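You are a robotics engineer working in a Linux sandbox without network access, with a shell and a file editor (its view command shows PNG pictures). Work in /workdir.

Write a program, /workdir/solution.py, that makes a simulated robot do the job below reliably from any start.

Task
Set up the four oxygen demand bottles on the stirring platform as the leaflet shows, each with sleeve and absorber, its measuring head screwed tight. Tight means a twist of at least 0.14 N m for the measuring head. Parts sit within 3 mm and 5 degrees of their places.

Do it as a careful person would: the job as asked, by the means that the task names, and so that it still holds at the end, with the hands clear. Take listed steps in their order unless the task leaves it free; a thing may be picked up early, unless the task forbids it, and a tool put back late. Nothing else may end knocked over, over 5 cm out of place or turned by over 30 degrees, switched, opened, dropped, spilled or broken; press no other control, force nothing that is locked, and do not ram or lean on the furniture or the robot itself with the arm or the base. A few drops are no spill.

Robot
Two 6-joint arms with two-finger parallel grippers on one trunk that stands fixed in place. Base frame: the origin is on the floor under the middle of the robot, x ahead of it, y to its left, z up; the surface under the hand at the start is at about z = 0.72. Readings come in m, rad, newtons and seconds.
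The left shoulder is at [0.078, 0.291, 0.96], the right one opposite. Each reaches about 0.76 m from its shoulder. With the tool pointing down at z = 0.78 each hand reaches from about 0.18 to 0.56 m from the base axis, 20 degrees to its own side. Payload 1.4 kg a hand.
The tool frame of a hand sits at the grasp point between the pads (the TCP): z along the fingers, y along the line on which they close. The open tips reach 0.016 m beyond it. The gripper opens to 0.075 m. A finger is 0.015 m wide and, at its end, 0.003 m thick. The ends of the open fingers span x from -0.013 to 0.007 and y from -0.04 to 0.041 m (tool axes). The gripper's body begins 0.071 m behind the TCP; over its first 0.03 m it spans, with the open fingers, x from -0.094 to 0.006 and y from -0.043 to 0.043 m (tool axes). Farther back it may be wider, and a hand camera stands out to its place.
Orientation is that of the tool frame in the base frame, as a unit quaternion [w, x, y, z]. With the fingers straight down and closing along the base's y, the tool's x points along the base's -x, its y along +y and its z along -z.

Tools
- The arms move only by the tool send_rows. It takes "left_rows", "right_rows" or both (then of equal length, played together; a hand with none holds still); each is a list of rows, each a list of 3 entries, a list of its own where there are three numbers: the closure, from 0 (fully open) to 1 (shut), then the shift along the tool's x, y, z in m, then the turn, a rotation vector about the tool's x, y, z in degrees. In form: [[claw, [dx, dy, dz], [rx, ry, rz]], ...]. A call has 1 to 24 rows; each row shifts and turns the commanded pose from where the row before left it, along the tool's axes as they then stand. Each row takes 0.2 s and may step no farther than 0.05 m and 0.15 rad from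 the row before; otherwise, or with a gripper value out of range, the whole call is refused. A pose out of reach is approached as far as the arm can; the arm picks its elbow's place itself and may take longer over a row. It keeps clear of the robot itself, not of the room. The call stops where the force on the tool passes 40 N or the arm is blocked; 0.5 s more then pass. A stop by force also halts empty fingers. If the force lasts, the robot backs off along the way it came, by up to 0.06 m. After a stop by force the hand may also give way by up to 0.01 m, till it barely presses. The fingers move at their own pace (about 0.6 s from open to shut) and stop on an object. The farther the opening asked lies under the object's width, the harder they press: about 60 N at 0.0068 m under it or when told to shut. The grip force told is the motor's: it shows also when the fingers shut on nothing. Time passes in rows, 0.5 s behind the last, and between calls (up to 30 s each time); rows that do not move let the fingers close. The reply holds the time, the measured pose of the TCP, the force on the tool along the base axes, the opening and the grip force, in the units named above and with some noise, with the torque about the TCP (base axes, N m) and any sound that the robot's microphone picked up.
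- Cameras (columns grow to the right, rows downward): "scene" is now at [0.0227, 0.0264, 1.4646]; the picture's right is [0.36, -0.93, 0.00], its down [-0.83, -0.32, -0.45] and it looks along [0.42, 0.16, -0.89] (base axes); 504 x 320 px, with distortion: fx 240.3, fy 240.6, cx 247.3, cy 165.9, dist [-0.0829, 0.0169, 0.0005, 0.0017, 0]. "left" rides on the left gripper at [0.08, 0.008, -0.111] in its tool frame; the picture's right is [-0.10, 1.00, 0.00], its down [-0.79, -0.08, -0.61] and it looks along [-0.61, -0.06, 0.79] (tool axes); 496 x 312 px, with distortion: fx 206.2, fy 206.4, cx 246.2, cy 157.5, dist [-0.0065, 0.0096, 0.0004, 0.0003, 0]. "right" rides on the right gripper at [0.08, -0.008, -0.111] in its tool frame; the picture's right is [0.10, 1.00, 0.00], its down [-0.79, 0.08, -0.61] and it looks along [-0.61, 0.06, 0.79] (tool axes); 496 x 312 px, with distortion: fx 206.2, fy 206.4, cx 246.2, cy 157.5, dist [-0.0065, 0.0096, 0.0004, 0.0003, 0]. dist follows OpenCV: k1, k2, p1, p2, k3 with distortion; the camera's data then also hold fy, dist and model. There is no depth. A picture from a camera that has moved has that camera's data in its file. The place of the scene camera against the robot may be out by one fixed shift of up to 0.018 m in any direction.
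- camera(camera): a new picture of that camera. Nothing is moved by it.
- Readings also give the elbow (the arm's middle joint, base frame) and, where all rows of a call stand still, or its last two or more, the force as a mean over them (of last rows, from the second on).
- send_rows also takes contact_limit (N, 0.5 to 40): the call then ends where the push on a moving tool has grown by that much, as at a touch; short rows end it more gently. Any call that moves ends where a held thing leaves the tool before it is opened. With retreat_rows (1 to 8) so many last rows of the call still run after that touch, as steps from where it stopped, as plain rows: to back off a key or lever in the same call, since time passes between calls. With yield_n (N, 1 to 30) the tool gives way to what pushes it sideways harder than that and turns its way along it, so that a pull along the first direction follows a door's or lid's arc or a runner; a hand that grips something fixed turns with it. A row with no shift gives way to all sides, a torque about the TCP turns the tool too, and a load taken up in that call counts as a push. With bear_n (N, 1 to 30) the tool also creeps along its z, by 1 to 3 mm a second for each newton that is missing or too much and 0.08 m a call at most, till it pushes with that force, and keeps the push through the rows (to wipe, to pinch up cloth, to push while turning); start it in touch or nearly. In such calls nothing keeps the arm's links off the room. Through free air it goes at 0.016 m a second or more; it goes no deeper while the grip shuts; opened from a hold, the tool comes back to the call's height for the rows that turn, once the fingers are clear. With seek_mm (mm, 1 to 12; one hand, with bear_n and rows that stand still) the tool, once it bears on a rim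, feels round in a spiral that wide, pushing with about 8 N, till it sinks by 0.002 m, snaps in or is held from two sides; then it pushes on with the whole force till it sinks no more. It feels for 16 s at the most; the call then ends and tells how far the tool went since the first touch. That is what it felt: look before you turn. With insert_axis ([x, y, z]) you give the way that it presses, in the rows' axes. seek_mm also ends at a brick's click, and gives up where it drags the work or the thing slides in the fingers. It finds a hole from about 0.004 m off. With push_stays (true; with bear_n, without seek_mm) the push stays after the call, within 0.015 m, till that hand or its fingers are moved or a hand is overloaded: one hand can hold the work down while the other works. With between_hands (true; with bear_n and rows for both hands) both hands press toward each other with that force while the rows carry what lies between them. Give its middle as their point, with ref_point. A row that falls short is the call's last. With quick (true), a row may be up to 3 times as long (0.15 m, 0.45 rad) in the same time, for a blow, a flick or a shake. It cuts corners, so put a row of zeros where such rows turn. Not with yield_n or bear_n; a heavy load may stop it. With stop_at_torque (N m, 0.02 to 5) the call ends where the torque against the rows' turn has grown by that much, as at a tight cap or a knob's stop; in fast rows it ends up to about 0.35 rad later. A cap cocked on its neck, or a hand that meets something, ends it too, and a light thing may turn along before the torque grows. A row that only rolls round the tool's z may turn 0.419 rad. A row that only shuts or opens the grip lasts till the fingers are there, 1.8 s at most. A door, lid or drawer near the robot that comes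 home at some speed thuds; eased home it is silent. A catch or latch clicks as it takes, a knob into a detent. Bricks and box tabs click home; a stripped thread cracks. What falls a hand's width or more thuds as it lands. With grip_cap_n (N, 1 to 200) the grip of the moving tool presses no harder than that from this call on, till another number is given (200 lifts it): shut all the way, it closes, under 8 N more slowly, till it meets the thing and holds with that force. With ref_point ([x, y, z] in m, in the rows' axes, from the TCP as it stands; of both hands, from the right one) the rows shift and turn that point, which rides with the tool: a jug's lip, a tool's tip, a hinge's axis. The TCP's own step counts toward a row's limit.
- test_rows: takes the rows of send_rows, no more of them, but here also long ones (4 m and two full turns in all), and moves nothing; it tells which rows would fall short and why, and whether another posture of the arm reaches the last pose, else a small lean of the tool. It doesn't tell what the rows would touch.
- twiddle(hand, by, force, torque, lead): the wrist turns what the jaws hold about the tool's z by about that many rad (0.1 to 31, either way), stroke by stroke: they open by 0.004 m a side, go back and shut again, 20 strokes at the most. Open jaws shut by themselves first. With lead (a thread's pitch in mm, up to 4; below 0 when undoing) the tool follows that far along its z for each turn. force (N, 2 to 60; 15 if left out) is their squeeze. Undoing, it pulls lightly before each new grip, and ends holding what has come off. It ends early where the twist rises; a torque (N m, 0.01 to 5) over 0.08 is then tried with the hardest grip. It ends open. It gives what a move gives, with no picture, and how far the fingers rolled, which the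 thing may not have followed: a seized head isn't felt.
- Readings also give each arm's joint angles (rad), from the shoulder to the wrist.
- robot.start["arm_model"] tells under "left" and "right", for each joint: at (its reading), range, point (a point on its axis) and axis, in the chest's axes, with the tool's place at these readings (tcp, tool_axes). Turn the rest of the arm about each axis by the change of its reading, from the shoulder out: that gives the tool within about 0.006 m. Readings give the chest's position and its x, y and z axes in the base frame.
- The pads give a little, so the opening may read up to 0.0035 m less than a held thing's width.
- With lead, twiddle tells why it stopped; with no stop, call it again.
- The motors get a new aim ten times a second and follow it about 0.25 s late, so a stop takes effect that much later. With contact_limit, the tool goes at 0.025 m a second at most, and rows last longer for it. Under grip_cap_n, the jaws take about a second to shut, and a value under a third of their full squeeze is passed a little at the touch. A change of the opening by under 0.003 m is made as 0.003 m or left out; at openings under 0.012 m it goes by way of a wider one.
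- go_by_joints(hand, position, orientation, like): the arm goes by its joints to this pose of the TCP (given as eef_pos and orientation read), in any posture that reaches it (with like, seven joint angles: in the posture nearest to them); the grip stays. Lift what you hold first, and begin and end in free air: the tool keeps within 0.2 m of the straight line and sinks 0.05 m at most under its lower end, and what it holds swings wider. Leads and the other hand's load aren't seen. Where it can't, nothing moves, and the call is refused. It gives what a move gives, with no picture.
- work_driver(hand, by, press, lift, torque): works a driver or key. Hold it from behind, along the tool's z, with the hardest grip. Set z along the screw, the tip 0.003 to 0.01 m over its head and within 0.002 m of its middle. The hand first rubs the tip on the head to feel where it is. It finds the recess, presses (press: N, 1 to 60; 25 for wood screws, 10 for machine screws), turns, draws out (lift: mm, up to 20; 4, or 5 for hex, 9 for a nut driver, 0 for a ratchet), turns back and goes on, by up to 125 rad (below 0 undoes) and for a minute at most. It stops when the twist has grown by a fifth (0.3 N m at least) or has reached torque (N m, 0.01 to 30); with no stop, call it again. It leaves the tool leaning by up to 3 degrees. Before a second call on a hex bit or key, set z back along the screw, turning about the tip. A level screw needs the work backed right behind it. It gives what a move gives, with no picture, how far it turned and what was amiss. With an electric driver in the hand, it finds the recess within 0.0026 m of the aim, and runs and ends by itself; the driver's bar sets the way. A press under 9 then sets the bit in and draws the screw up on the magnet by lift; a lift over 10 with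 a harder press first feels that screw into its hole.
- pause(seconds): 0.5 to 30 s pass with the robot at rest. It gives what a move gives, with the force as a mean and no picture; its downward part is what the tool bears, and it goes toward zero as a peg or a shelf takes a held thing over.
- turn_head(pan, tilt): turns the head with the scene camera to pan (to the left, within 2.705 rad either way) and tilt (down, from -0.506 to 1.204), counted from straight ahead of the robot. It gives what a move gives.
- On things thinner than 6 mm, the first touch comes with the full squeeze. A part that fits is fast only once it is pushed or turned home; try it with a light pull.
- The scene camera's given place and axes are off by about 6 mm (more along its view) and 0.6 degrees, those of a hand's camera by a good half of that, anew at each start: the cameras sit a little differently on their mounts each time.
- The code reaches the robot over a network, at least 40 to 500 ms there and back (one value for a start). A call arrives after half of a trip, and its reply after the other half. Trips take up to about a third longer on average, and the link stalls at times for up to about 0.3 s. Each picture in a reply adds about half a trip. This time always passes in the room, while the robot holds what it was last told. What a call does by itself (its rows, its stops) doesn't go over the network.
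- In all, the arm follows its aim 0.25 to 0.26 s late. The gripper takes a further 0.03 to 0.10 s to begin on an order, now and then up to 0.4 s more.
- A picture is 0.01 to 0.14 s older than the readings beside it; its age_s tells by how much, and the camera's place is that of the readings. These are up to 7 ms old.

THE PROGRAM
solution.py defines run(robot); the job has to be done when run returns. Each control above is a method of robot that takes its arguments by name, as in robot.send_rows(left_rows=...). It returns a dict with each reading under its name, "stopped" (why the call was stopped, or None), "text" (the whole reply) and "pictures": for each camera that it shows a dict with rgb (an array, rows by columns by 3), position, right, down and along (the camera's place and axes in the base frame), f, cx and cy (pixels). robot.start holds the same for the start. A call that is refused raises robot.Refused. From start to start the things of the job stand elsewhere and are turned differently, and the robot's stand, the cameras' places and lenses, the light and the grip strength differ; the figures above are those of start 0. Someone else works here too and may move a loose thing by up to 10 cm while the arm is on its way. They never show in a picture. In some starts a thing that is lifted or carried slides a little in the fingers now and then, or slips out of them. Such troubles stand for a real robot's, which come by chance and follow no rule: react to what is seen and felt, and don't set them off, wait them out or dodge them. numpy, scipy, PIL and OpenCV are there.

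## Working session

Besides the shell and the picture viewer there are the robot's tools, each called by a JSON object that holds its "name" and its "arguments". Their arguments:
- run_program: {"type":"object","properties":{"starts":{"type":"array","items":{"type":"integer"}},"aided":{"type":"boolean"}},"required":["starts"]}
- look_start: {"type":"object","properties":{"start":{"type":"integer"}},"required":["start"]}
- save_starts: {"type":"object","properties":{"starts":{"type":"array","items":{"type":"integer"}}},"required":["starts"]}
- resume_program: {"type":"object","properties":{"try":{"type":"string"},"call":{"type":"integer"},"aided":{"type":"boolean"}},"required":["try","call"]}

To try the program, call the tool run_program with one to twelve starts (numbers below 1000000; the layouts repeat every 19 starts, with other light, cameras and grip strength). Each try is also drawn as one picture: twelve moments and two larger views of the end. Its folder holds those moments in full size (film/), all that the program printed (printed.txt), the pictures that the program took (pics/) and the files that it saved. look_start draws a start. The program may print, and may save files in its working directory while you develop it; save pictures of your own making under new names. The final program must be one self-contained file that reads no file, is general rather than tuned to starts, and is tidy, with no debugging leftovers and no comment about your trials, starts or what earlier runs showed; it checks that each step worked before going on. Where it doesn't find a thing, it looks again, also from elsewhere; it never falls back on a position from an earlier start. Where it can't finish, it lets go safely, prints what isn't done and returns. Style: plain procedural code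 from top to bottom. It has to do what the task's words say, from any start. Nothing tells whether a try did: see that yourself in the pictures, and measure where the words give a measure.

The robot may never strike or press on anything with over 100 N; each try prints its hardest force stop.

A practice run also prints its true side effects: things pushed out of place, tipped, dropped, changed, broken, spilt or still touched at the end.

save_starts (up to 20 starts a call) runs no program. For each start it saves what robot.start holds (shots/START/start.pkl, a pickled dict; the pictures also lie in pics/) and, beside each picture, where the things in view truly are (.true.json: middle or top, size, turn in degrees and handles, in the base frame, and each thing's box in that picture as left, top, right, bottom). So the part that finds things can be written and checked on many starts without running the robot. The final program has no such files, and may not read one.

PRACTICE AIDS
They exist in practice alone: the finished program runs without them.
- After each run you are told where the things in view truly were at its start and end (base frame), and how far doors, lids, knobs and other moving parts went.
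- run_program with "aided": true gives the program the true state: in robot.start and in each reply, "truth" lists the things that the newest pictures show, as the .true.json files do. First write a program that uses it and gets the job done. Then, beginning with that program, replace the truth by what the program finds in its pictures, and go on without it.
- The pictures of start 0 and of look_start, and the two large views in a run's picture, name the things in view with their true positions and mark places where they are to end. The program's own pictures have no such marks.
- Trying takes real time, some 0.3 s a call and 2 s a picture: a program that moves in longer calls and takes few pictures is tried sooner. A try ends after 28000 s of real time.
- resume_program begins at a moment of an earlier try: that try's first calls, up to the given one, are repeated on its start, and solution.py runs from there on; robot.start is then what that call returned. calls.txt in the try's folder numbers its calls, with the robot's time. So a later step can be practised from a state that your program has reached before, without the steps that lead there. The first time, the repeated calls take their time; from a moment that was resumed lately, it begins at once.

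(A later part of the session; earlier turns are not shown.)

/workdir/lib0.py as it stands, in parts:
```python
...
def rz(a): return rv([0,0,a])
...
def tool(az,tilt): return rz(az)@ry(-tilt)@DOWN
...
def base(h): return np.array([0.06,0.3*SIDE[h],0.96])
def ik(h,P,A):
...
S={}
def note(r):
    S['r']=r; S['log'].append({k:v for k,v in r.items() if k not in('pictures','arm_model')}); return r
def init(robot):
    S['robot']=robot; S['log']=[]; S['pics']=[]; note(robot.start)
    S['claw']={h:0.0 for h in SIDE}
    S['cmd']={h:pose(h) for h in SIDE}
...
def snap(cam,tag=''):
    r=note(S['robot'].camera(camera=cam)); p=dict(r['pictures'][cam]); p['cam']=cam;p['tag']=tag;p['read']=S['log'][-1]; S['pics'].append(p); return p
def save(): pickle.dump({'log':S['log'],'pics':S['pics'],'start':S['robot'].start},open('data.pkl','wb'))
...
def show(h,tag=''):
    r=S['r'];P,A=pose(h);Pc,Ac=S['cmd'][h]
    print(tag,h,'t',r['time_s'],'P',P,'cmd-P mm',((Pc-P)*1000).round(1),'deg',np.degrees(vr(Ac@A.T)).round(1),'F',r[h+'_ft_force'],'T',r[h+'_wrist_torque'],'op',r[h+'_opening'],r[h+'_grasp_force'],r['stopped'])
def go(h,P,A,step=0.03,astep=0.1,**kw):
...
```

View /workdir/runs/003_start3/film.png

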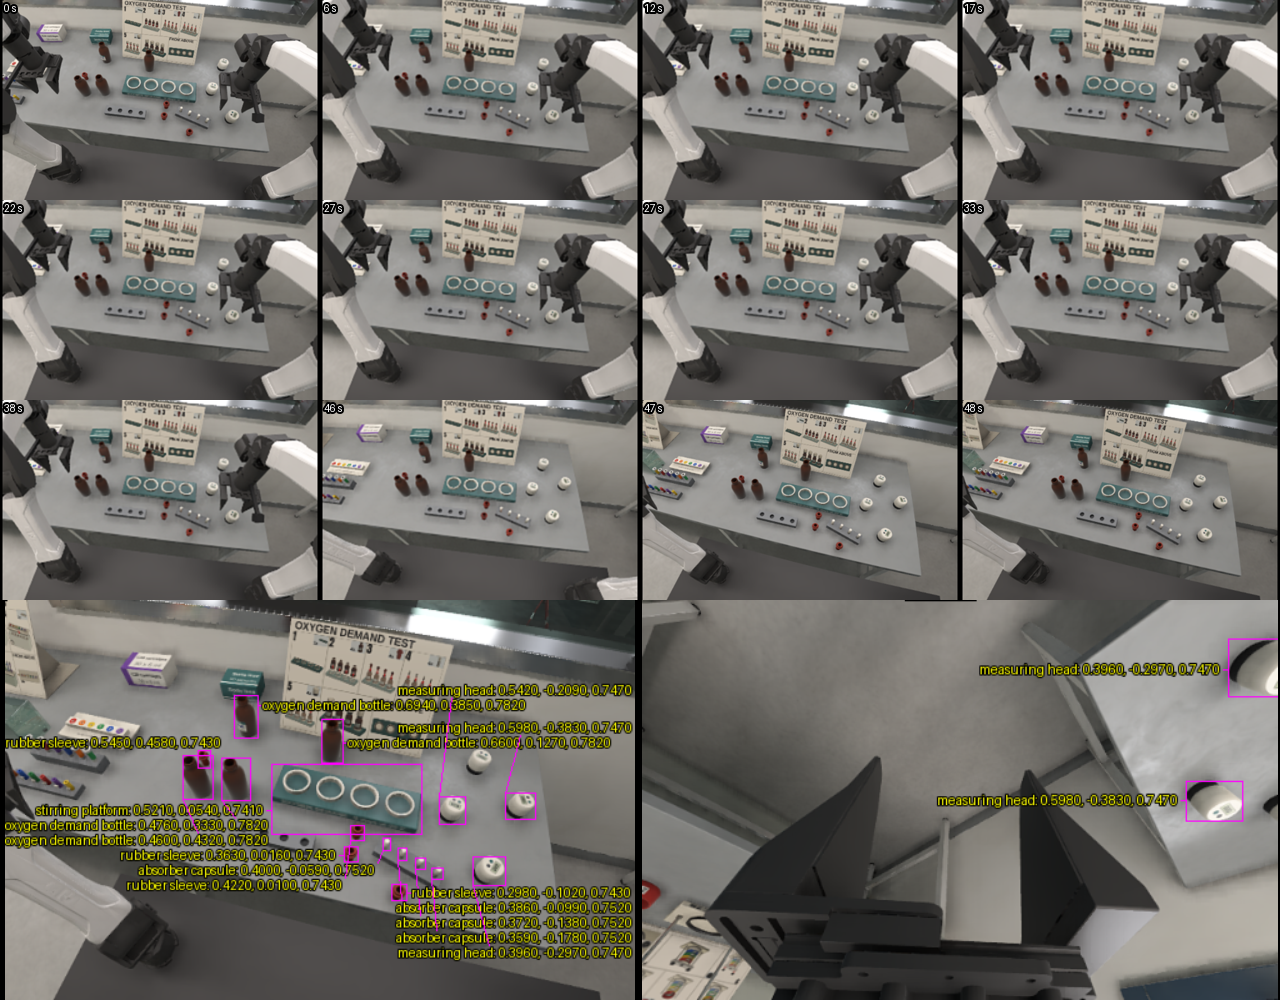

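```bash
cd /workdir && cat > e2.py <<'E'
def azim(h,p): b=base(h); return np.arctan2(p[1]-b[1],p[0]-b[0])
def visit(h,p,tilt,daz=0,tag=''):
    A=tool(azim(h,p)+np.radians(daz),np.radians(tilt))
    q,m=ik(h,np.array(p),A)
    if m<0.003 or abs(q[4])>1.53 or abs(q[6])>2.05: print('skip',h,p,tilt,daz,q,m); return
    P0,A0=S['cmd'][h]
    if P0[2]<0.9 or p[2]<0.9:
        go(h,[P0[0],P0[1],max(P0[2],0.94)],A0); go(h,[p[0],p[1],max(p[2],0.94)],A)
    go(h,p,A); show(h); pic=snap(h,tag); pic['cmd']=S['cmd'][h]
def run(robot):
    init(robot)
    go('right',[0.15,-0.58,1.0],tool(-0.8,0))
    h='left'
    visit(h,[0.35,0.3,0.95],0)
    visit(h,[0.40,0.15,0.95],0)
    visit(h,[0.40,0.15,0.95],0,45)
    visit(h,[0.40,0.15,0.95],0,-45)
    visit(h,[0.40,0.15,0.95],0,90)
    visit(h,[0.40,0.15,0.95],20)
    visit(h,[0.40,0.15,0.95],40)
    visit(h,[0.50,0.12,0.90],25)
    visit(h,[0.52,0.09,0.83],20)
    visit(h,[0.52,0.09,0.80],40)
    visit(h,[0.56,0.05,0.92],45)
    visit(h,[0.60,0.0,0.92],60)
    visit(h,[0.46,0.33,0.89],0)
    visit(h,[0.46,0.33,0.89],25)
    visit(h,[0.41,0.32,0.80],50)
    visit(h,[0.40,0.32,0.80],25)
    visit(h,[0.335,0.04,0.775],45)
    visit(h,[0.35,0.025,0.795],0)
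    visit(h,[0.35,0.025,0.795],25)
    go(h,S['cmd'][h][0]+[0,0,0.15],S['cmd'][h][1])
    go('left',[0.15,0.58,1.0],tool(0.8,0))
    for c in [0.25,0.5,0.75,1.0,0.0]:
        note(robot.send_rows(left_rows=[[c,[0,0,0],[0,0,0]]])); snap('left','claw')
    h='right'
    visit(h,[0.35,-0.3,0.95],0)
    visit(h,[0.40,-0.1,0.95],0)
    visit(h,[0.40,-0.1,0.95],0,45)
    visit(h,[0.40,-0.1,0.95],0,-45)
    visit(h,[0.40,-0.1,0.95],0,-90)
    visit(h,[0.40,-0.1,0.95],20)
    visit(h,[0.40,-0.1,0.95],40)
    visit(h,[0.50,-0.05,0.90],25)
    visit(h,[0.52,0.03,0.83],30)
    visit(h,[0.54,0.08,0.92],50)
    visit(h,[0.39,-0.297,0.81],0)
    visit(h,[0.38,-0.297,0.81],25)
    visit(h,[0.335,-0.297,0.775],48)
    visit(h,[0.32,-0.19,0.785],45)
    visit(h,[0.35,-0.18,0.81],10)
    visit(h,[0.27,-0.125,0.775],45)
    visit(h,[0.29,-0.11,0.795],10)
    go(h,S['cmd'][h][0]+[0,0,0.15],S['cmd'][h][1])
    go('right',[0.15,-0.58,1.0],tool(-0.8,0))
    for c in [0.25,0.5,0.75,1.0,0.0]:
        note(robot.send_rows(right_rows=[[c,[0,0,0],[0,0,0]]])); snap('right','claw')
    for pan,tilt in [(0,1.0),(0.5,1.0),(-0.4,1.0),(0.2,1.2)]:
        note(robot.turn_head(pan=pan,tilt=tilt)); snap('scene')
    save()
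    print('.'*3000)
E
sed -i "s/    print('.'\*3000)//" e2.py; cat lib0.py e2.py > solution.py
```

```text
(no output)
```

{"name": "run_program", "arguments": {"starts": [3]}}

```text
start 3: the program ran to its end; ended at 181 s after 143 calls; force stops 0; side effects: none; picture: runs/004_start3/film.png
truly, at the start (base frame, m): stirring platform middle [0.521, 0.054, 0.741], turned -91.0 degrees; oxygen demand bottle middle [0.694, 0.385, 0.782], turned -129.0 degrees; rubber sleeve middle [0.363, 0.016, 0.743], turned -117.0 degrees; absorber capsule middle [0.4, -0.059, 0.752], turned -109.0 degrees; oxygen demand bottle middle [0.476, 0.333, 0.782], turned 84.0 degrees; rubber sleeve middle [0.545, 0.458, 0.743], turned -144.0 degrees; absorber capsule middle [0.386, -0.099, 0.752], turned -109.0 degrees; oxygen demand bottle middle [0.46, 0.432, 0.782], turned 119.0 degrees; rubber sleeve middle [0.422, 0.01, 0.743], turned 90.0 degrees; absorber capsule middle [0.372, -0.138, 0.752], turned -109.0 degrees; oxygen demand bottle middle [0.66, 0.127, 0.782], turned 75.0 degrees; rubber sleeve middle [0.298, -0.102, 0.743], turned 77.0 degrees; absorber capsule middle [0.359, -0.178, 0.752], turned -109.0 degrees; measuring head middle [0.396, -0.297, 0.747], turned 153.0 degrees; measuring head middle [0.542, -0.209, 0.747], turned 75.0 degrees; measuring head middle [0.716, -0.278, 0.747], turned 68.0 degrees
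truly, at the end (base frame, m): stirring platform middle [0.521, 0.054, 0.741], turned -91.0 degrees; oxygen demand bottle middle [0.694, 0.385, 0.782], turned -129.0 degrees; rubber sleeve middle [0.363, 0.016, 0.743], turned -117.0 degrees; absorber capsule middle [0.4, -0.059, 0.752], turned -109.0 degrees; oxygen demand bottle middle [0.476, 0.333, 0.782], turned 84.0 degrees; rubber sleeve middle [0.545, 0.458, 0.743], turned -144.0 degrees; absorber capsule middle [0.386, -0.099, 0.752], turned -109.0 degrees; oxygen demand bottle middle [0.46, 0.432, 0.782], turned 119.0 degrees; rubber sleeve middle [0.422, 0.01, 0.743], turned 90.0 degrees; absorber capsule middle [0.372, -0.138, 0.752], turned -109.0 degrees; oxygen demand bottle middle [0.66, 0.127, 0.782], turned 75.0 degrees; rubber sleeve middle [0.298, -0.102, 0.743], turned 77.0 degrees; absorber capsule middle [0.359, -0.178, 0.752], turned -109.0 degrees; measuring head middle [0.396, -0.297, 0.747], turned 153.0 degrees; measuring head middle [0.598, -0.383, 0.747], turned 13.0 degrees; measuring head middle [0.542, -0.209, 0.747], turned 75.0 degrees
.3469 -0.2999  0.9471] cmd-P mm [ 3.1 -0.1  2.9] deg [ 0.  -0.3 -0.1] F [-3.6, 0.0, -1.0] T [0.02, 0.01, 0.02] op 0.075 0.0 None
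 right t 97.6 P [ 0.3967 -0.1003  0.9524] cmd-P mm [ 3.3  0.3 -2.4] deg [0.1 0.1 0.4] F [-7.3, -5.2, -2.6] T [0.05, 0.02, 0.0] op 0.075 0.0 None
 right t 100.1 P [ 0.3999 -0.1016  0.9452] cmd-P mm [0.1 1.6 4.8] deg [ 0.4 -0.5  0.6] F [6.2, 5.7, 2.2] T [-0.05, 0.01, -0.08] op 0.075 0.0 None
 right t 104.3 P [ 0.3987 -0.0985  0.9449] cmd-P mm [ 1.3 -1.5  5.1] deg [ 0.3 -0.5 -0.5] F [6.9, 3.9, 2.5] T [-0.01, 0.0, 0.03] op 0.075 0.1 None
 right t 106.8 P [ 0.3999 -0.0966  0.9454] cmd-P mm [ 0.1 -3.4  4.6] deg [ 0.3 -0.6 -0.6] F [4.9, 3.2, 0.1] T [0.01, -0.03, 0.08] op 0.075 0.0 None
 right t 111.1 P [ 0.4017 -0.1019  0.9455] cmd-P mm [-1.7  1.9  4.5] deg [ 0.7 -0.4  0.5] F [3.7, 2.1, 1.7] T [-0.04, 0.03, -0.06] op 0.075 0.1 None
 right t 112.8 P [ 0.4015 -0.1006  0.9463] cmd-P mm [-1.5  0.6  3.7] deg [ 0.4 -0.7  0.3] F [2.9, 0.0, -0.8] T [0.04, 0.0, -0.02] op 0.075 0.0 None
 right t 114.7 P [ 0.4983 -0.0477  0.8995] cmd-P mm [ 1.7 -2.3  0.5] deg [ 0.   0.2 -0.2] F [-8.3, -5.0, -1.4] T [0.03, -0.02, 0.05] op 0.075 0.0 None
 right t 118.8 P [0.5232 0.0312 0.8413] cmd-P mm [ -3.2  -1.2 -11.3] deg [-0.5  0.9  0.2] F [-4.1, -4.4, 1.8] T [-0.04, 0.0, -0.01] op 0.075 0.1 None
 right t 122.8 P [0.5421 0.0803 0.9183] cmd-P mm [-2.1 -0.3  1.7] deg [ 0.2 -0.4  0.1] F [2.1, 2.0, 1.3] T [-0.02, 0.05, -0.06] op 0.075 0.0 None
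 right t 129.1 P [ 0.3929 -0.2943  0.8159] cmd-P mm [-2.9 -2.7 -5.9] deg [-0.1  0.6 -0.1] F [0.0, 0.2, 2.0] T [0.03, 0.03, -0.01] op 0.075 0.1 None
 right t 134.4 P [ 0.3823 -0.296   0.8131] cmd-P mm [-2.3 -1.  -3.1] deg [ 0.1  0.1 -0.4] F [-0.2, 0.0, 1.9] T [0.03, 0.1, -0.02] op 0.075 0.1 None
 right t 139.8 P [ 0.3356 -0.2972  0.7749] cmd-P mm [-0.6  0.2  0.1] deg [ 0.1 -0.1 -0.2] F [-0.1, 0.0, 4.5] T [0.0, 0.12, 0.01] op 0.075 0.0 None
 right t 145.3 P [ 0.3214 -0.1883  0.7874] cmd-P mm [-1.4 -1.7 -2.4] deg [-0.2  0.1 -0.1] F [-0.4, -0.3, 3.3] T [0.01, 0.12, 0.02] op 0.075 0.1 None
 right t 151.2 P [ 0.3546 -0.1792  0.8126] cmd-P mm [-4.6 -0.8 -2.6] deg [ 0.1  0.6 -0.2] F [0.7, 0.7, 2.3] T [-0.09, 0.06, 0.02] op 0.075 0.1 None
 right t 156.6 P [ 0.2718 -0.1247  0.8505] cmd-P mm [ -1.8  -0.3 -75.5] deg [-0.1 -0.  -0.1] F [1.4, -0.2, 3.0] T [-0.03, 0.04, 0.0] op 0.075 0.1 None
 right t 162.5 P [ 0.2918 -0.1077  0.8693] cmd-P mm [ -1.8  -2.3 -74.3] deg [-0.3  0.5 -0.1] F [-0.8, 0.9, 1.3] T [-0.01, 0.0, 0.0] op 0.075 0.0 None
```

```bash
cd /workdir; head -22 runs/004_start3/printed.txt | cut -c1-150; python3 -c "
import pickle,cv2,numpy as np
D=pickle.load(open('runs/004_start3/data.pkl','rb'))
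for r in D['log']:
    ex=[l for l in r['text'].split('\n') if not any(l.startswith(k) for k in ['time_s','left_','right_','chest','head pan','taken']) and 'allow a turn' not in l]
    if ex: print(r.get('time_s'),ex, r['right_eef_pos'],r['right_joint angles'])
print([(i,p['cam']) for i,p in enumerate(D['pics'])])
ims=[cv2.resize(p['rgb'][:,:,::-1],(496,312)) for p in D['pics']]
for i,im in enumerate(ims): cv2.putText(im,str(i),(5,20),0,0.7,(0,255,255),2)
def grid(l): return np.vstack([np.hstack(l[i:i+3]) for i in range(0,len(l),3)])
cv2.imwrite('v/a.png',grid(ims[7:19]))
cv2.imwrite('v/b.png',grid(ims[32:44]))
"
```

```text
 left t 5.2 P [0.3478 0.3022 0.9494] cmd-P mm [ 2.2 -2.2  0.6] deg [ 0.  -0.3  0.1] F [-2.4, -0.5, -1.2] T [0.01, 0.08, -0.04] op 0.075 0.1 None
 left t 7.3 P [0.3998 0.1482 0.9529] cmd-P mm [ 0.2  1.8 -2.9] deg [ 0.3  0.3 -0.3] F [-6.9, 4.0, -2.3] T [-0.02, -0.06, -0.01] op 0.075 0.0 None
 left t 9.8 P [0.3993 0.1482 0.9466] cmd-P mm [0.7 1.8 3.4] deg [-0.3 -0.8  0.7] F [2.2, -1.2, 0.6] T [-0.01, 0.0, -0.02] op 0.075 0.1 None
 left t 13.9 P [0.4008 0.1505 0.9463] cmd-P mm [-0.8 -0.5  3.7] deg [-0.3 -0.4 -0.3] F [5.7, -1.3, 2.0] T [0.03, 0.05, 0.05] op 0.075 0.1 None
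 left t 19.6 P [0.3993 0.1483 0.9479] cmd-P mm [0.7 1.7 2.1] deg [-0.2 -0.8  0.9] F [4.1, -2.2, 1.3] T [-0.02, 0.01, -0.01] op 0.075 0.1 None
 left t 24.0 P [0.3998 0.1511 0.9479] cmd-P mm [ 0.2 -1.1  2.1] deg [-0.3 -0.6 -0.1] F [4.2, -1.5, 0.3] T [0.04, 0.01, 0.06] op 0.075 0.0 None
 left t 25.7 P [0.3997 0.1502 0.9495] cmd-P mm [ 0.3 -0.2  0.5] deg [-0.4 -0.5  0.2] F [4.0, -1.8, 1.8] T [-0.03, 0.09, -0.01] op 0.075 0.0 None
 left t 27.4 P [0.4947 0.1194 0.9017] cmd-P mm [ 5.3  0.6 -1.7] deg [0.3 0.3 0.8] F [-8.4, 3.9, -1.5] T [-0.04, -0.05, -0.07] op 0.075 0.0 None
 left t 31.3 P [0.5206 0.089  0.8377] cmd-P mm [-0.6  1.  -7.7] deg [0.3 0.7 0.3] F [1.5, -0.8, 2.2] T [0.0, 0.08, 0.03] op 0.075 0.1 None
 left t 36.2 P [0.523  0.0892 0.8073] cmd-P mm [-3.   0.8 -7.3] deg [0.1 0.3 0.2] F [-1.1, 0.2, 1.8] T [0.05, 0.07, 0.06] op 0.075 0.0 None
 left t 40.0 P [0.5615 0.0487 0.9271] cmd-P mm [-1.5  1.3 -7.1] deg [0.1 0.6 0.4] F [-2.1, 1.9, 1.3] T [0.07, 0.09, 0.01] op 0.075 0.1 None
 left t 41.6 P [ 0.5995 -0.0006  0.9242] cmd-P mm [ 0.5  0.6 -4.2] deg [-0.1 -0.1  0.2] F [-3.6, 2.4, 1.8] T [0.03, 0.06, -0.01] op 0.075 0.0 None
 left t 46.8 P [0.4616 0.3312 0.895 ] cmd-P mm [-1.6 -1.2 -5. ] deg [0.2 0.9 0.2] F [2.6, 0.5, 2.1] T [-0.04, 0.06, -0.03] op 0.075 0.1 None
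 left t 50.9 P [0.4599 0.3301 0.8959] cmd-P mm [ 0.1 -0.1 -5.9] deg [-0.3  0.5  0.2] F [0.3, -0.2, 2.4] T [0.01, 0.05, 0.02] op 0.075 0.1 None
 left t 55.5 P [0.4122 0.3198 0.8059] cmd-P mm [-2.2  0.2 -5.9] deg [-0.   0.5  0.1] F [-0.7, -0.2, 3.6] T [-0.02, 0.12, 0.02] op 0.075 0.0 None
 left t 60.8 P [0.4041 0.3191 0.8027] cmd-P mm [-4.1  0.9 -2.7] deg [0.2 0.5 0.2] F [0.4, 0.2, 2.5] T [-0.05, 0.05, 0.01] op 0.075 0.2 None
 left t 67.3 P [0.3358 0.0392 0.78  ] cmd-P mm [-0.8  0.8 -5. ] deg [0.4 0.2 0.3] F [-0.8, -0.6, 3.4] T [0.05, 0.09, 0.02] op 0.075 0.0 None
 left t 73.5 P [0.3494 0.0221 0.8006] cmd-P mm [ 0.6  2.9 -5.6] deg [0.8 0.4 0.5] F [1.3, -0.2, 1.7] T [0.07, 0.07, -0.03] op 0.075 0.0 None
 left t 78.7 P [0.3489 0.022  0.8034] cmd-P mm [ 1.1  3.  -8.4] deg [0.3 0.4 0.2] F [-1.3, 1.2, 2.8] T [0.08, 0.09, 0.03] op 0.075 0.1 None
 right t 95.3 P [ 0.3469 -0.2999  0.9471] cmd-P mm [ 3.1 -0.1  2.9] deg [ 0.  -0.3 -0.1] F [-3.6, 0.0, -1.0] T [0.02, 0.01, 0.02] op 0.075 0.0 None
 right t 97.6 P [ 0.3967 -0.1003  0.9524] cmd-P mm [ 3.3  0.3 -2.4] deg [0.1 0.1 0.4] F [-7.3, -5.2, -2.6] T [0.05, 0.02, 0.0] op 0.075 0.0 None
 right t 100.1 P [ 0.3999 -0.1016  0.9452] cmd-P mm [0.1 1.6 4.8] deg [ 0.4 -0.5  0.6] F [6.2, 5.7, 2.2] T [-0.05, 0.01, -0.08] op 0.075 0.0 None
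156.6 ["right hand out of reach, approached as far as the arm can: row 4 (row 4: the arm would meet the robot's body; short by 0.018 m and 0.0 rad)"] [0.2718, -0.1247, 0.8505] [0.689, -0.302, 0.0, 2.803, -0.147, 1.566, -0.003]
167.1 ['right hand out of reach, approached as far as the arm can: row 9 (row 9: joint 4 at its end (1 is at the shoulder); short by 0.03 m and 0.087 rad)'] [0.2262, -0.3316, 1.0413] [-0.185, -0.272, 0.0, 1.799, 1.525, 1.529, -0.173]
[(0, 'left'), (1, 'left'), (2, 'left'), (3, 'left'), (4, 'left'), (5, 'left'), (6, 'left'), (7, 'left'), (8, 'left'), (9, 'left'), (10, 'left'), (11, 'left'), (12, 'left'), (13, 'left'), (14, 'left'), (15, 'left'), (16, 'left'), (17, 'left'), (18, 'left'), (19, 'left'), (20, 'left'), (21, 'left'), (22, 'left'), (23, 'left'), (24, 'right'), (25, 'right'), (26, 'right'), (27, 'right'), (28, 'right'), (29, 'right'), (30, 'right'), (31, 'right'), (32, 'right'), (33, 'right'), (34, 'right'), (35, 'right'), (36, 'right'), (37, 'right'), (38, 'right'), (39, 'right'), (40, 'right'), (41, 'right'), (42, 'right'), (43, 'right'), (44, 'right'), (45, 'right'), (46, 'scene'), (47, 'scene'), (48, 'scene'), (49, 'scene')]
```

View /workdir/v/a.png

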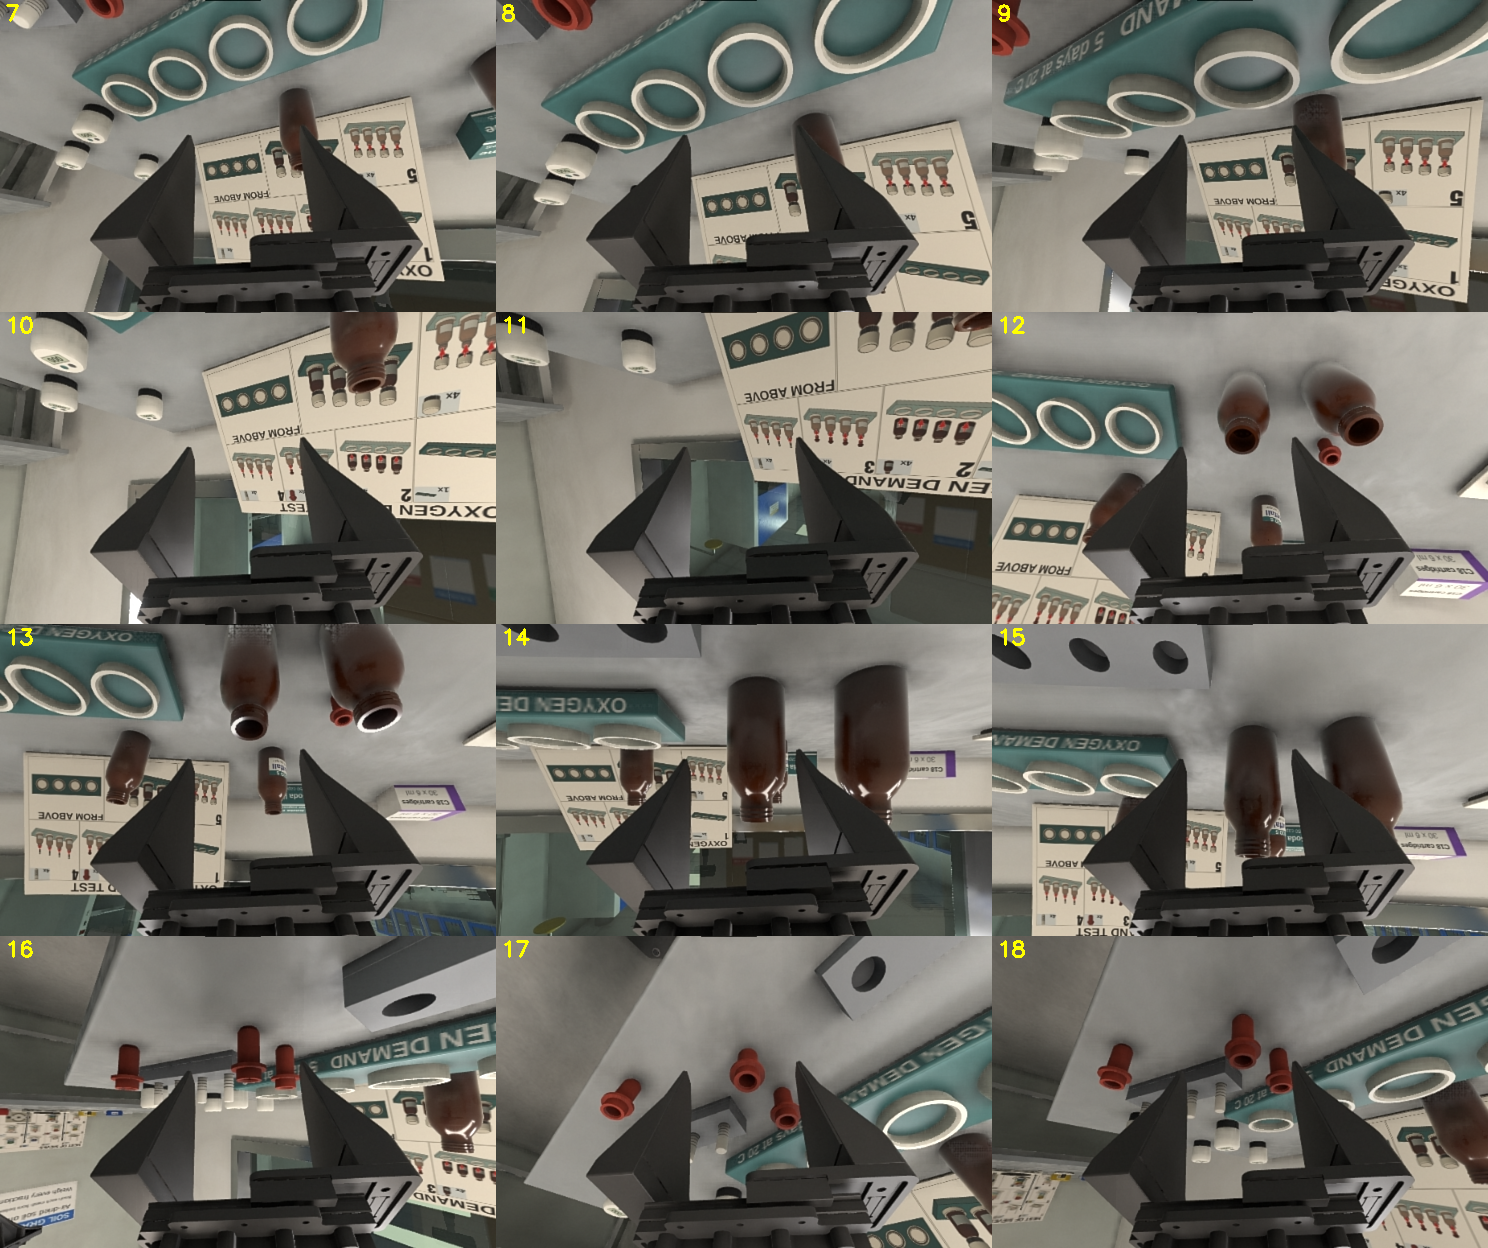

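View /workdir/v/b.png

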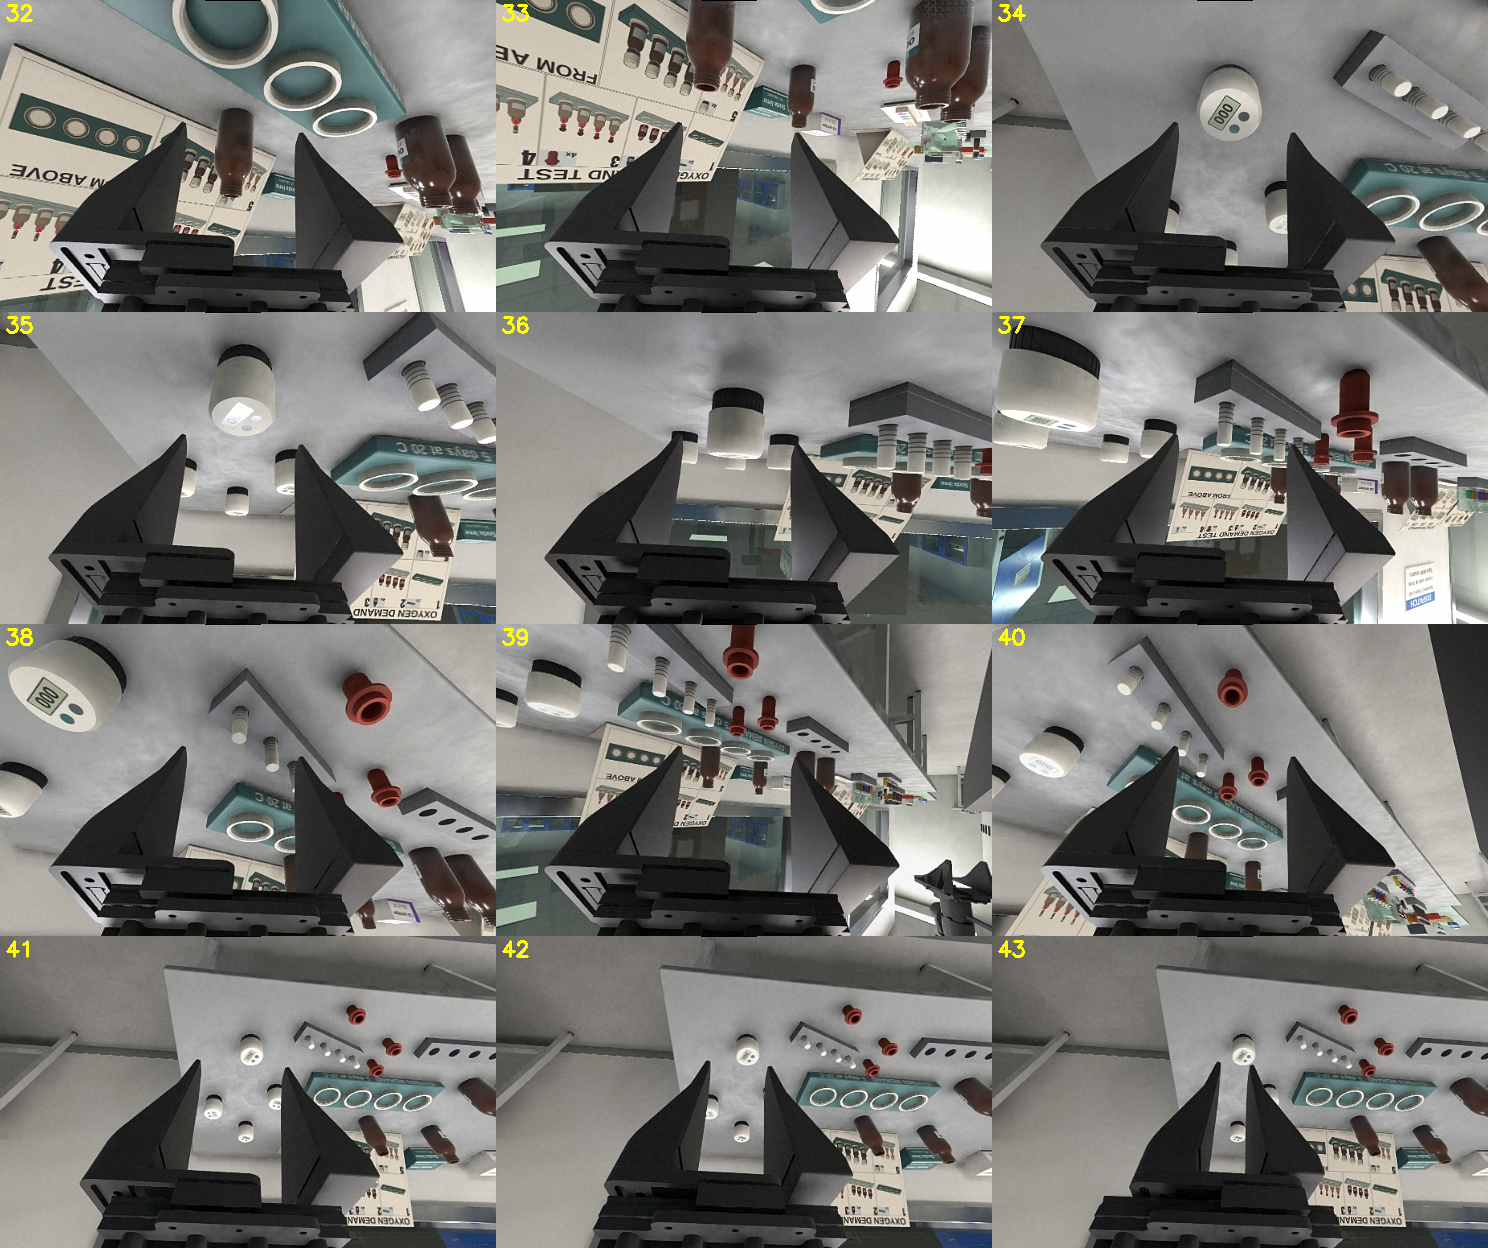

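```bash
cd /workdir && cat > crop.py <<'E'
import pickle,cv2,numpy as np
def crop(p,x0,y0,x1,y1,k=6,g=0.75,grid=True):
    im=(255*(p['rgb'][y0:y1,x0:x1,::-1]/255.)**g).astype(np.uint8)
    im=cv2.resize(im,None,fx=k,fy=k,interpolation=cv2.INTER_CUBIC)
    if grid:
        for x in range((x0+9)//10*10,x1,10):
            u=int((x-x0+.5)*k); cv2.line(im,(u,0),(u,6),(0,255,255),1); 
            if x%20==0: cv2.putText(im,str(x),(u-12,18),0,0.4,(0,255,255),1)
        for y in range((y0+9)//10*10,y1,10):
            v=int((y-y0+.5)*k); cv2.line(im,(0,v),(6,v),(0,255,255),1); cv2.putText(im,str(y),(8,v+4),0,0.4,(0,255,255),1)
    return im
def hs(l):
    H=max(i.shape[0] for i in l); return np.hstack([np.pad(i,((0,H-i.shape[0]),(0,4),(0,0))) for i in l])
def vs(l):
    W=max(i.shape[1] for i in l); return np.vstack([np.pad(i,((0,4),(0,W-i.shape[1]),(0,0))) for i in l])
E
python3 -c "
from crop import *
P=pickle.load(open('runs/004_start3/data.pkl','rb'))['pics']
cv2.imwrite('v/a.png',vs([hs([crop(P[14],220,45,300,210,4,0.6),crop(P[13],320,20,420,120,5,0.6),crop(P[37],330,50,395,135,7)]),hs([crop(P[36],200,65,280,155,5),crop(P[36],345,60,440,170,4),crop(P[38],340,40,410,110,6)])]))
"
```

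```text
(no output)
```

View /workdir/v/a.png

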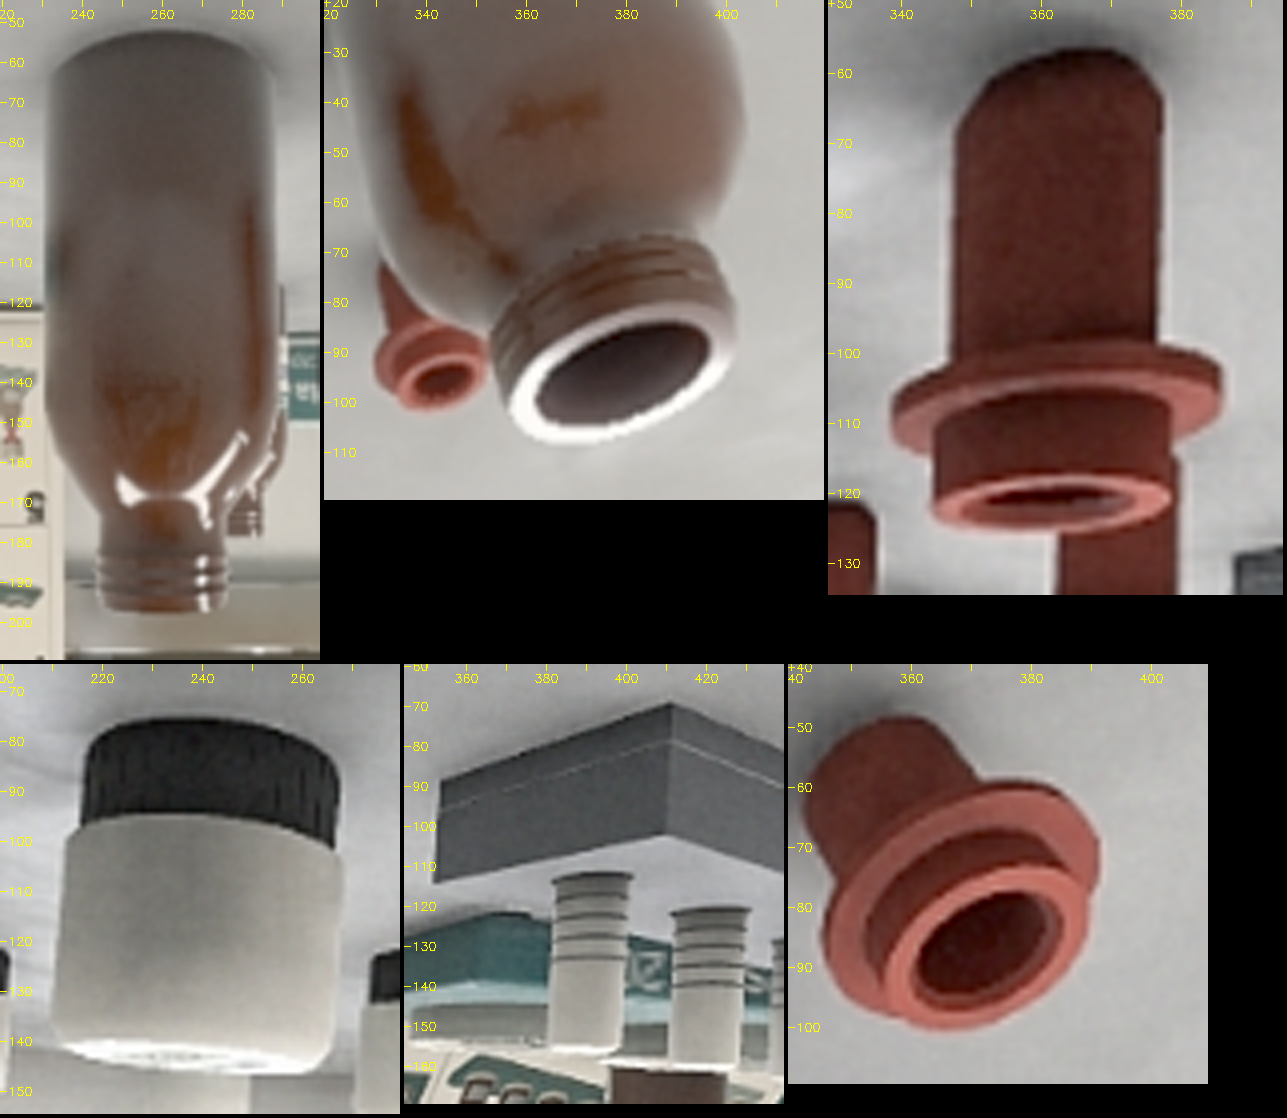

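```bash
cd /workdir && cat > vis0.py <<'E'
import numpy as np, cv2
from lib0 import rv,vr,rz,ry,rx
def cam_pose(p):
    R=np.array([p['right'],p['down'],p['along']],float).T
    u,_,v=np.linalg.svd(R); return np.array(p['position'],float),u@v
def project(p,X):
    z=np.maximum(X[...,2],1e-3); x=X[...,0]/z; y=X[...,1]/z
    k1,k2,p1,p2,k3=p['dist']; r2=np.minimum(x*x+y*y,3.0); g=1+r2*(k1+r2*(k2+r2*k3))
    return np.stack([p['f']*(x*g+2*p1*x*y+p2*(r2+2*x*x))+p['cx'],p['fy']*(y*g+p1*(r2+2*y*y)+2*p2*x*y)+p['cy']],-1)
def rays(p,uv):
    K=np.array([[p['f'],0,p['cx']],[0,p['fy'],p['cy']],[0,0,1]])
    n=cv2.undistortPoints(np.asarray(uv,float).reshape(-1,1,2),K,np.array(p['dist'],float)).reshape(-1,2)
    return np.hstack([n,np.ones((len(n),1))])
def blocked(prof,X,C):
    a=prof[:-1];b=prof[1:];d=b-a
    nr,nz=d[:,1],-d[:,0]; c=nr*a[:,0]+nz*a[:,1]
    D=C-X
    e=c-nz*X[:,2:3]; f=-nz*D[:,2:3]
    A=nr**2*(D[:,:2]**2).sum(1)[:,None]-f*f
    B=nr**2*(D[:,:2]*X[:,:2]).sum(1)[:,None]-e*f
    Cc=nr**2*(X[:,:2]**2).sum(1)[:,None]-e*e
    disc=B*B-A*Cc; flat=np.abs(nr)<1e-9
    ok=(disc>=0)|flat; s=np.sqrt(np.maximum(disc,0))*~flat; A=np.where(np.abs(A)<1e-30,1e-30,A)
    hit=np.zeros(len(X),bool)
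    for sg in(-1,1):
        t=(-B+sg*s)/A
        r=np.hypot(X[:,0:1]+t*D[:,0:1],X[:,1:2]+t*D[:,1:2]); z=X[:,2:3]+t*D[:,2:3]
        u=((r-a[:,0])*d[:,0]+(z-a[:,1])*d[:,1])/(d**2).sum(1)
        on=np.abs(nr*r+nz*z-c)<1e-5*np.hypot(nr,nz)
        hit|=(ok&on&(t>1e-4)&(t<1)&(u>=0)&(u<=1)).any(1)
    return hit
def outline(prof,creases,C,step):
    """returns s (profile coordinate), phi, point, tangent, outward dir, is-silhouette"""
    a=prof[:-1];d=prof[1:]-a;L=np.hypot(*d.T);n=np.stack([d[:,1],-d[:,0]],1)/L[:,None]
    dist=np.hypot(C[0],C[1]);ph0=np.arctan2(C[1],C[0]);out=[]
    for i in range(len(a)):
        if n[i,0]>0.05:
            cs=(a[i,0]-n[i,1]*(C[2]-a[i,1])/n[i,0])/dist
            if abs(cs)<1:
                k=max(1,int(round(L[i]*dist/np.linalg.norm(C-[0,0,a[i,1]])/step)));u=(np.arange(k)+.5)/k
                for sg in(-1,1):
                    out.append(np.column_stack([i+u,np.full(k,ph0+sg*np.arccos(cs)),np.tile([*n[i],0,1],(k,1))]))
        if i>0 and a[i,0]>0:
            k=max(12,int(2*np.pi*a[i,0]/step));ph=(np.arange(k)+.5)*2*np.pi/k
            v=np.stack([dist*np.cos(ph)-a[i,0],np.full(k,C[2]-a[i,1])],1)
            f0=v@n[i-1]>0;f1=v@n[i]>0;convex=d[i-1,0]*d[i,1]-d[i-1,1]*d[i,0]>0
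            sil=(f0!=f1)&convex;use=sil|(f0&f1&(i in creases));m=n[i-1]+n[i];m/=np.linalg.norm(m)
            out.append(np.column_stack([np.full(k,i),ph+ph0,np.tile([*m,1],(k,1)),sil])[use])
    o=np.vstack(out);s,ph=o[:,0],o[:,1];X=surf(prof,s,ph)
    cs,sn=np.cos(ph),np.sin(ph);N=np.stack([o[:,2]*cs,o[:,2]*sn,o[:,3]],1)
    T=np.where(o[:,4:5]>0,np.stack([-sn,cs,0*cs],1),np.stack([-o[:,3]*cs,-o[:,3]*sn,o[:,2]],1))
    k=~blocked(prof,X+N*1e-4,C)
    return s[k],ph[k],X[k],T[k],N[k],o[k,5]>0
def surf(prof,s,ph):
    i=np.arange(len(prof));r=np.interp(s,i,prof[:,0]);return np.stack([r*np.cos(ph),r*np.sin(ph),np.interp(s,i,prof[:,1])],1)
PROF={
'bottle':np.array([[0,0],[26,0],[28,2],[28,83],[26.5,91],[22,99],[16.5,104.5],[15,107],[15,112],[16,112.5],[16,122],[15,125],[11,125],[11,100],[0,100]])/1000,
'sleeve':np.array([[0,0],[7.5,0],[10,3],[10,34],[15,34],[15,36.5],[10,36.5],[10,46],[7.3,46],[6.5,45],[6.5,4],[0,4]])/1000,
'capsule':np.array([[0,0],[6,0],[6,49.5],[5.5,50],[0,50]])/1000,
'head':np.array([[0,0],[22,0],[23,1],[23,18],[26,18.2],[26,50],[23,54],[0,54]])/1000,
'ring':np.array([[29.5,0],[35,0],[35,12],[29.5,12],[29.5,0]])/1000}
CRE={'bottle':[11,12],'sleeve':[5,6,7,8],'capsule':[],'head':[4],'ring':[1,2,3]}
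E
cat > truth3.py <<'E'
import json,numpy as np
KIND={'oxygen demand bottle':'bottle','rubber sleeve':'sleeve','absorber capsule':'capsule','measuring head':'head','stirring platform':'platform'}
def truth(s):
    th={}
    for c in ['scene','left','right']:
        for t in json.load(open(f'/workdir/shots/{s}/pics/000_{c}.true.json'))['things']: th[(t['name'],tuple(t['centre']))]=t
    o=[];pl=None
    for (n,c),t in th.items():
        if KIND[n]=='platform': pl=(np.array([c[0],c[1],0.75]),np.radians(t['yaw']))
        else: o.append((KIND[n],np.array([c[0],c[1],t['foot_top_z'][0]])))
    return o,pl
E
cat > t1.py <<'E'
from vis0 import *; from truth3 import *; from crop import *
D=pickle.load(open('runs/004_start3/data.pkl','rb'));P=D['pics']
o,pl=truth(3); o+=[('ring',pl[0]+rz(pl[1])@[x*0.085,0,0]) for x in(-1.5,-.5,.5,1.5)]
ims=[]
for i in [1,7,15,25,34,46]:
    p=P[i];t,R=cam_pose(p);im=cv2.resize(p['rgb'][:,:,::-1],None,fx=1.5,fy=1.5)
    for k,c in o:
        s,ph,X,T,N,sil=outline(PROF[k],CRE[k],t-c,0.002)
        for u in project(p,(X+c-t)@R): 
            if abs(u).max()<2000: cv2.circle(im,(int(u[0]*1.5+.75),int(u[1]*1.5+.75)),0,(0,255,0),-1)
    ims.append(im)
cv2.imwrite('v/a.png',vs([hs(ims[i:i+2]) for i in(0,2,4)]))
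E
python3 t1.py
```

```text
(no output)
```

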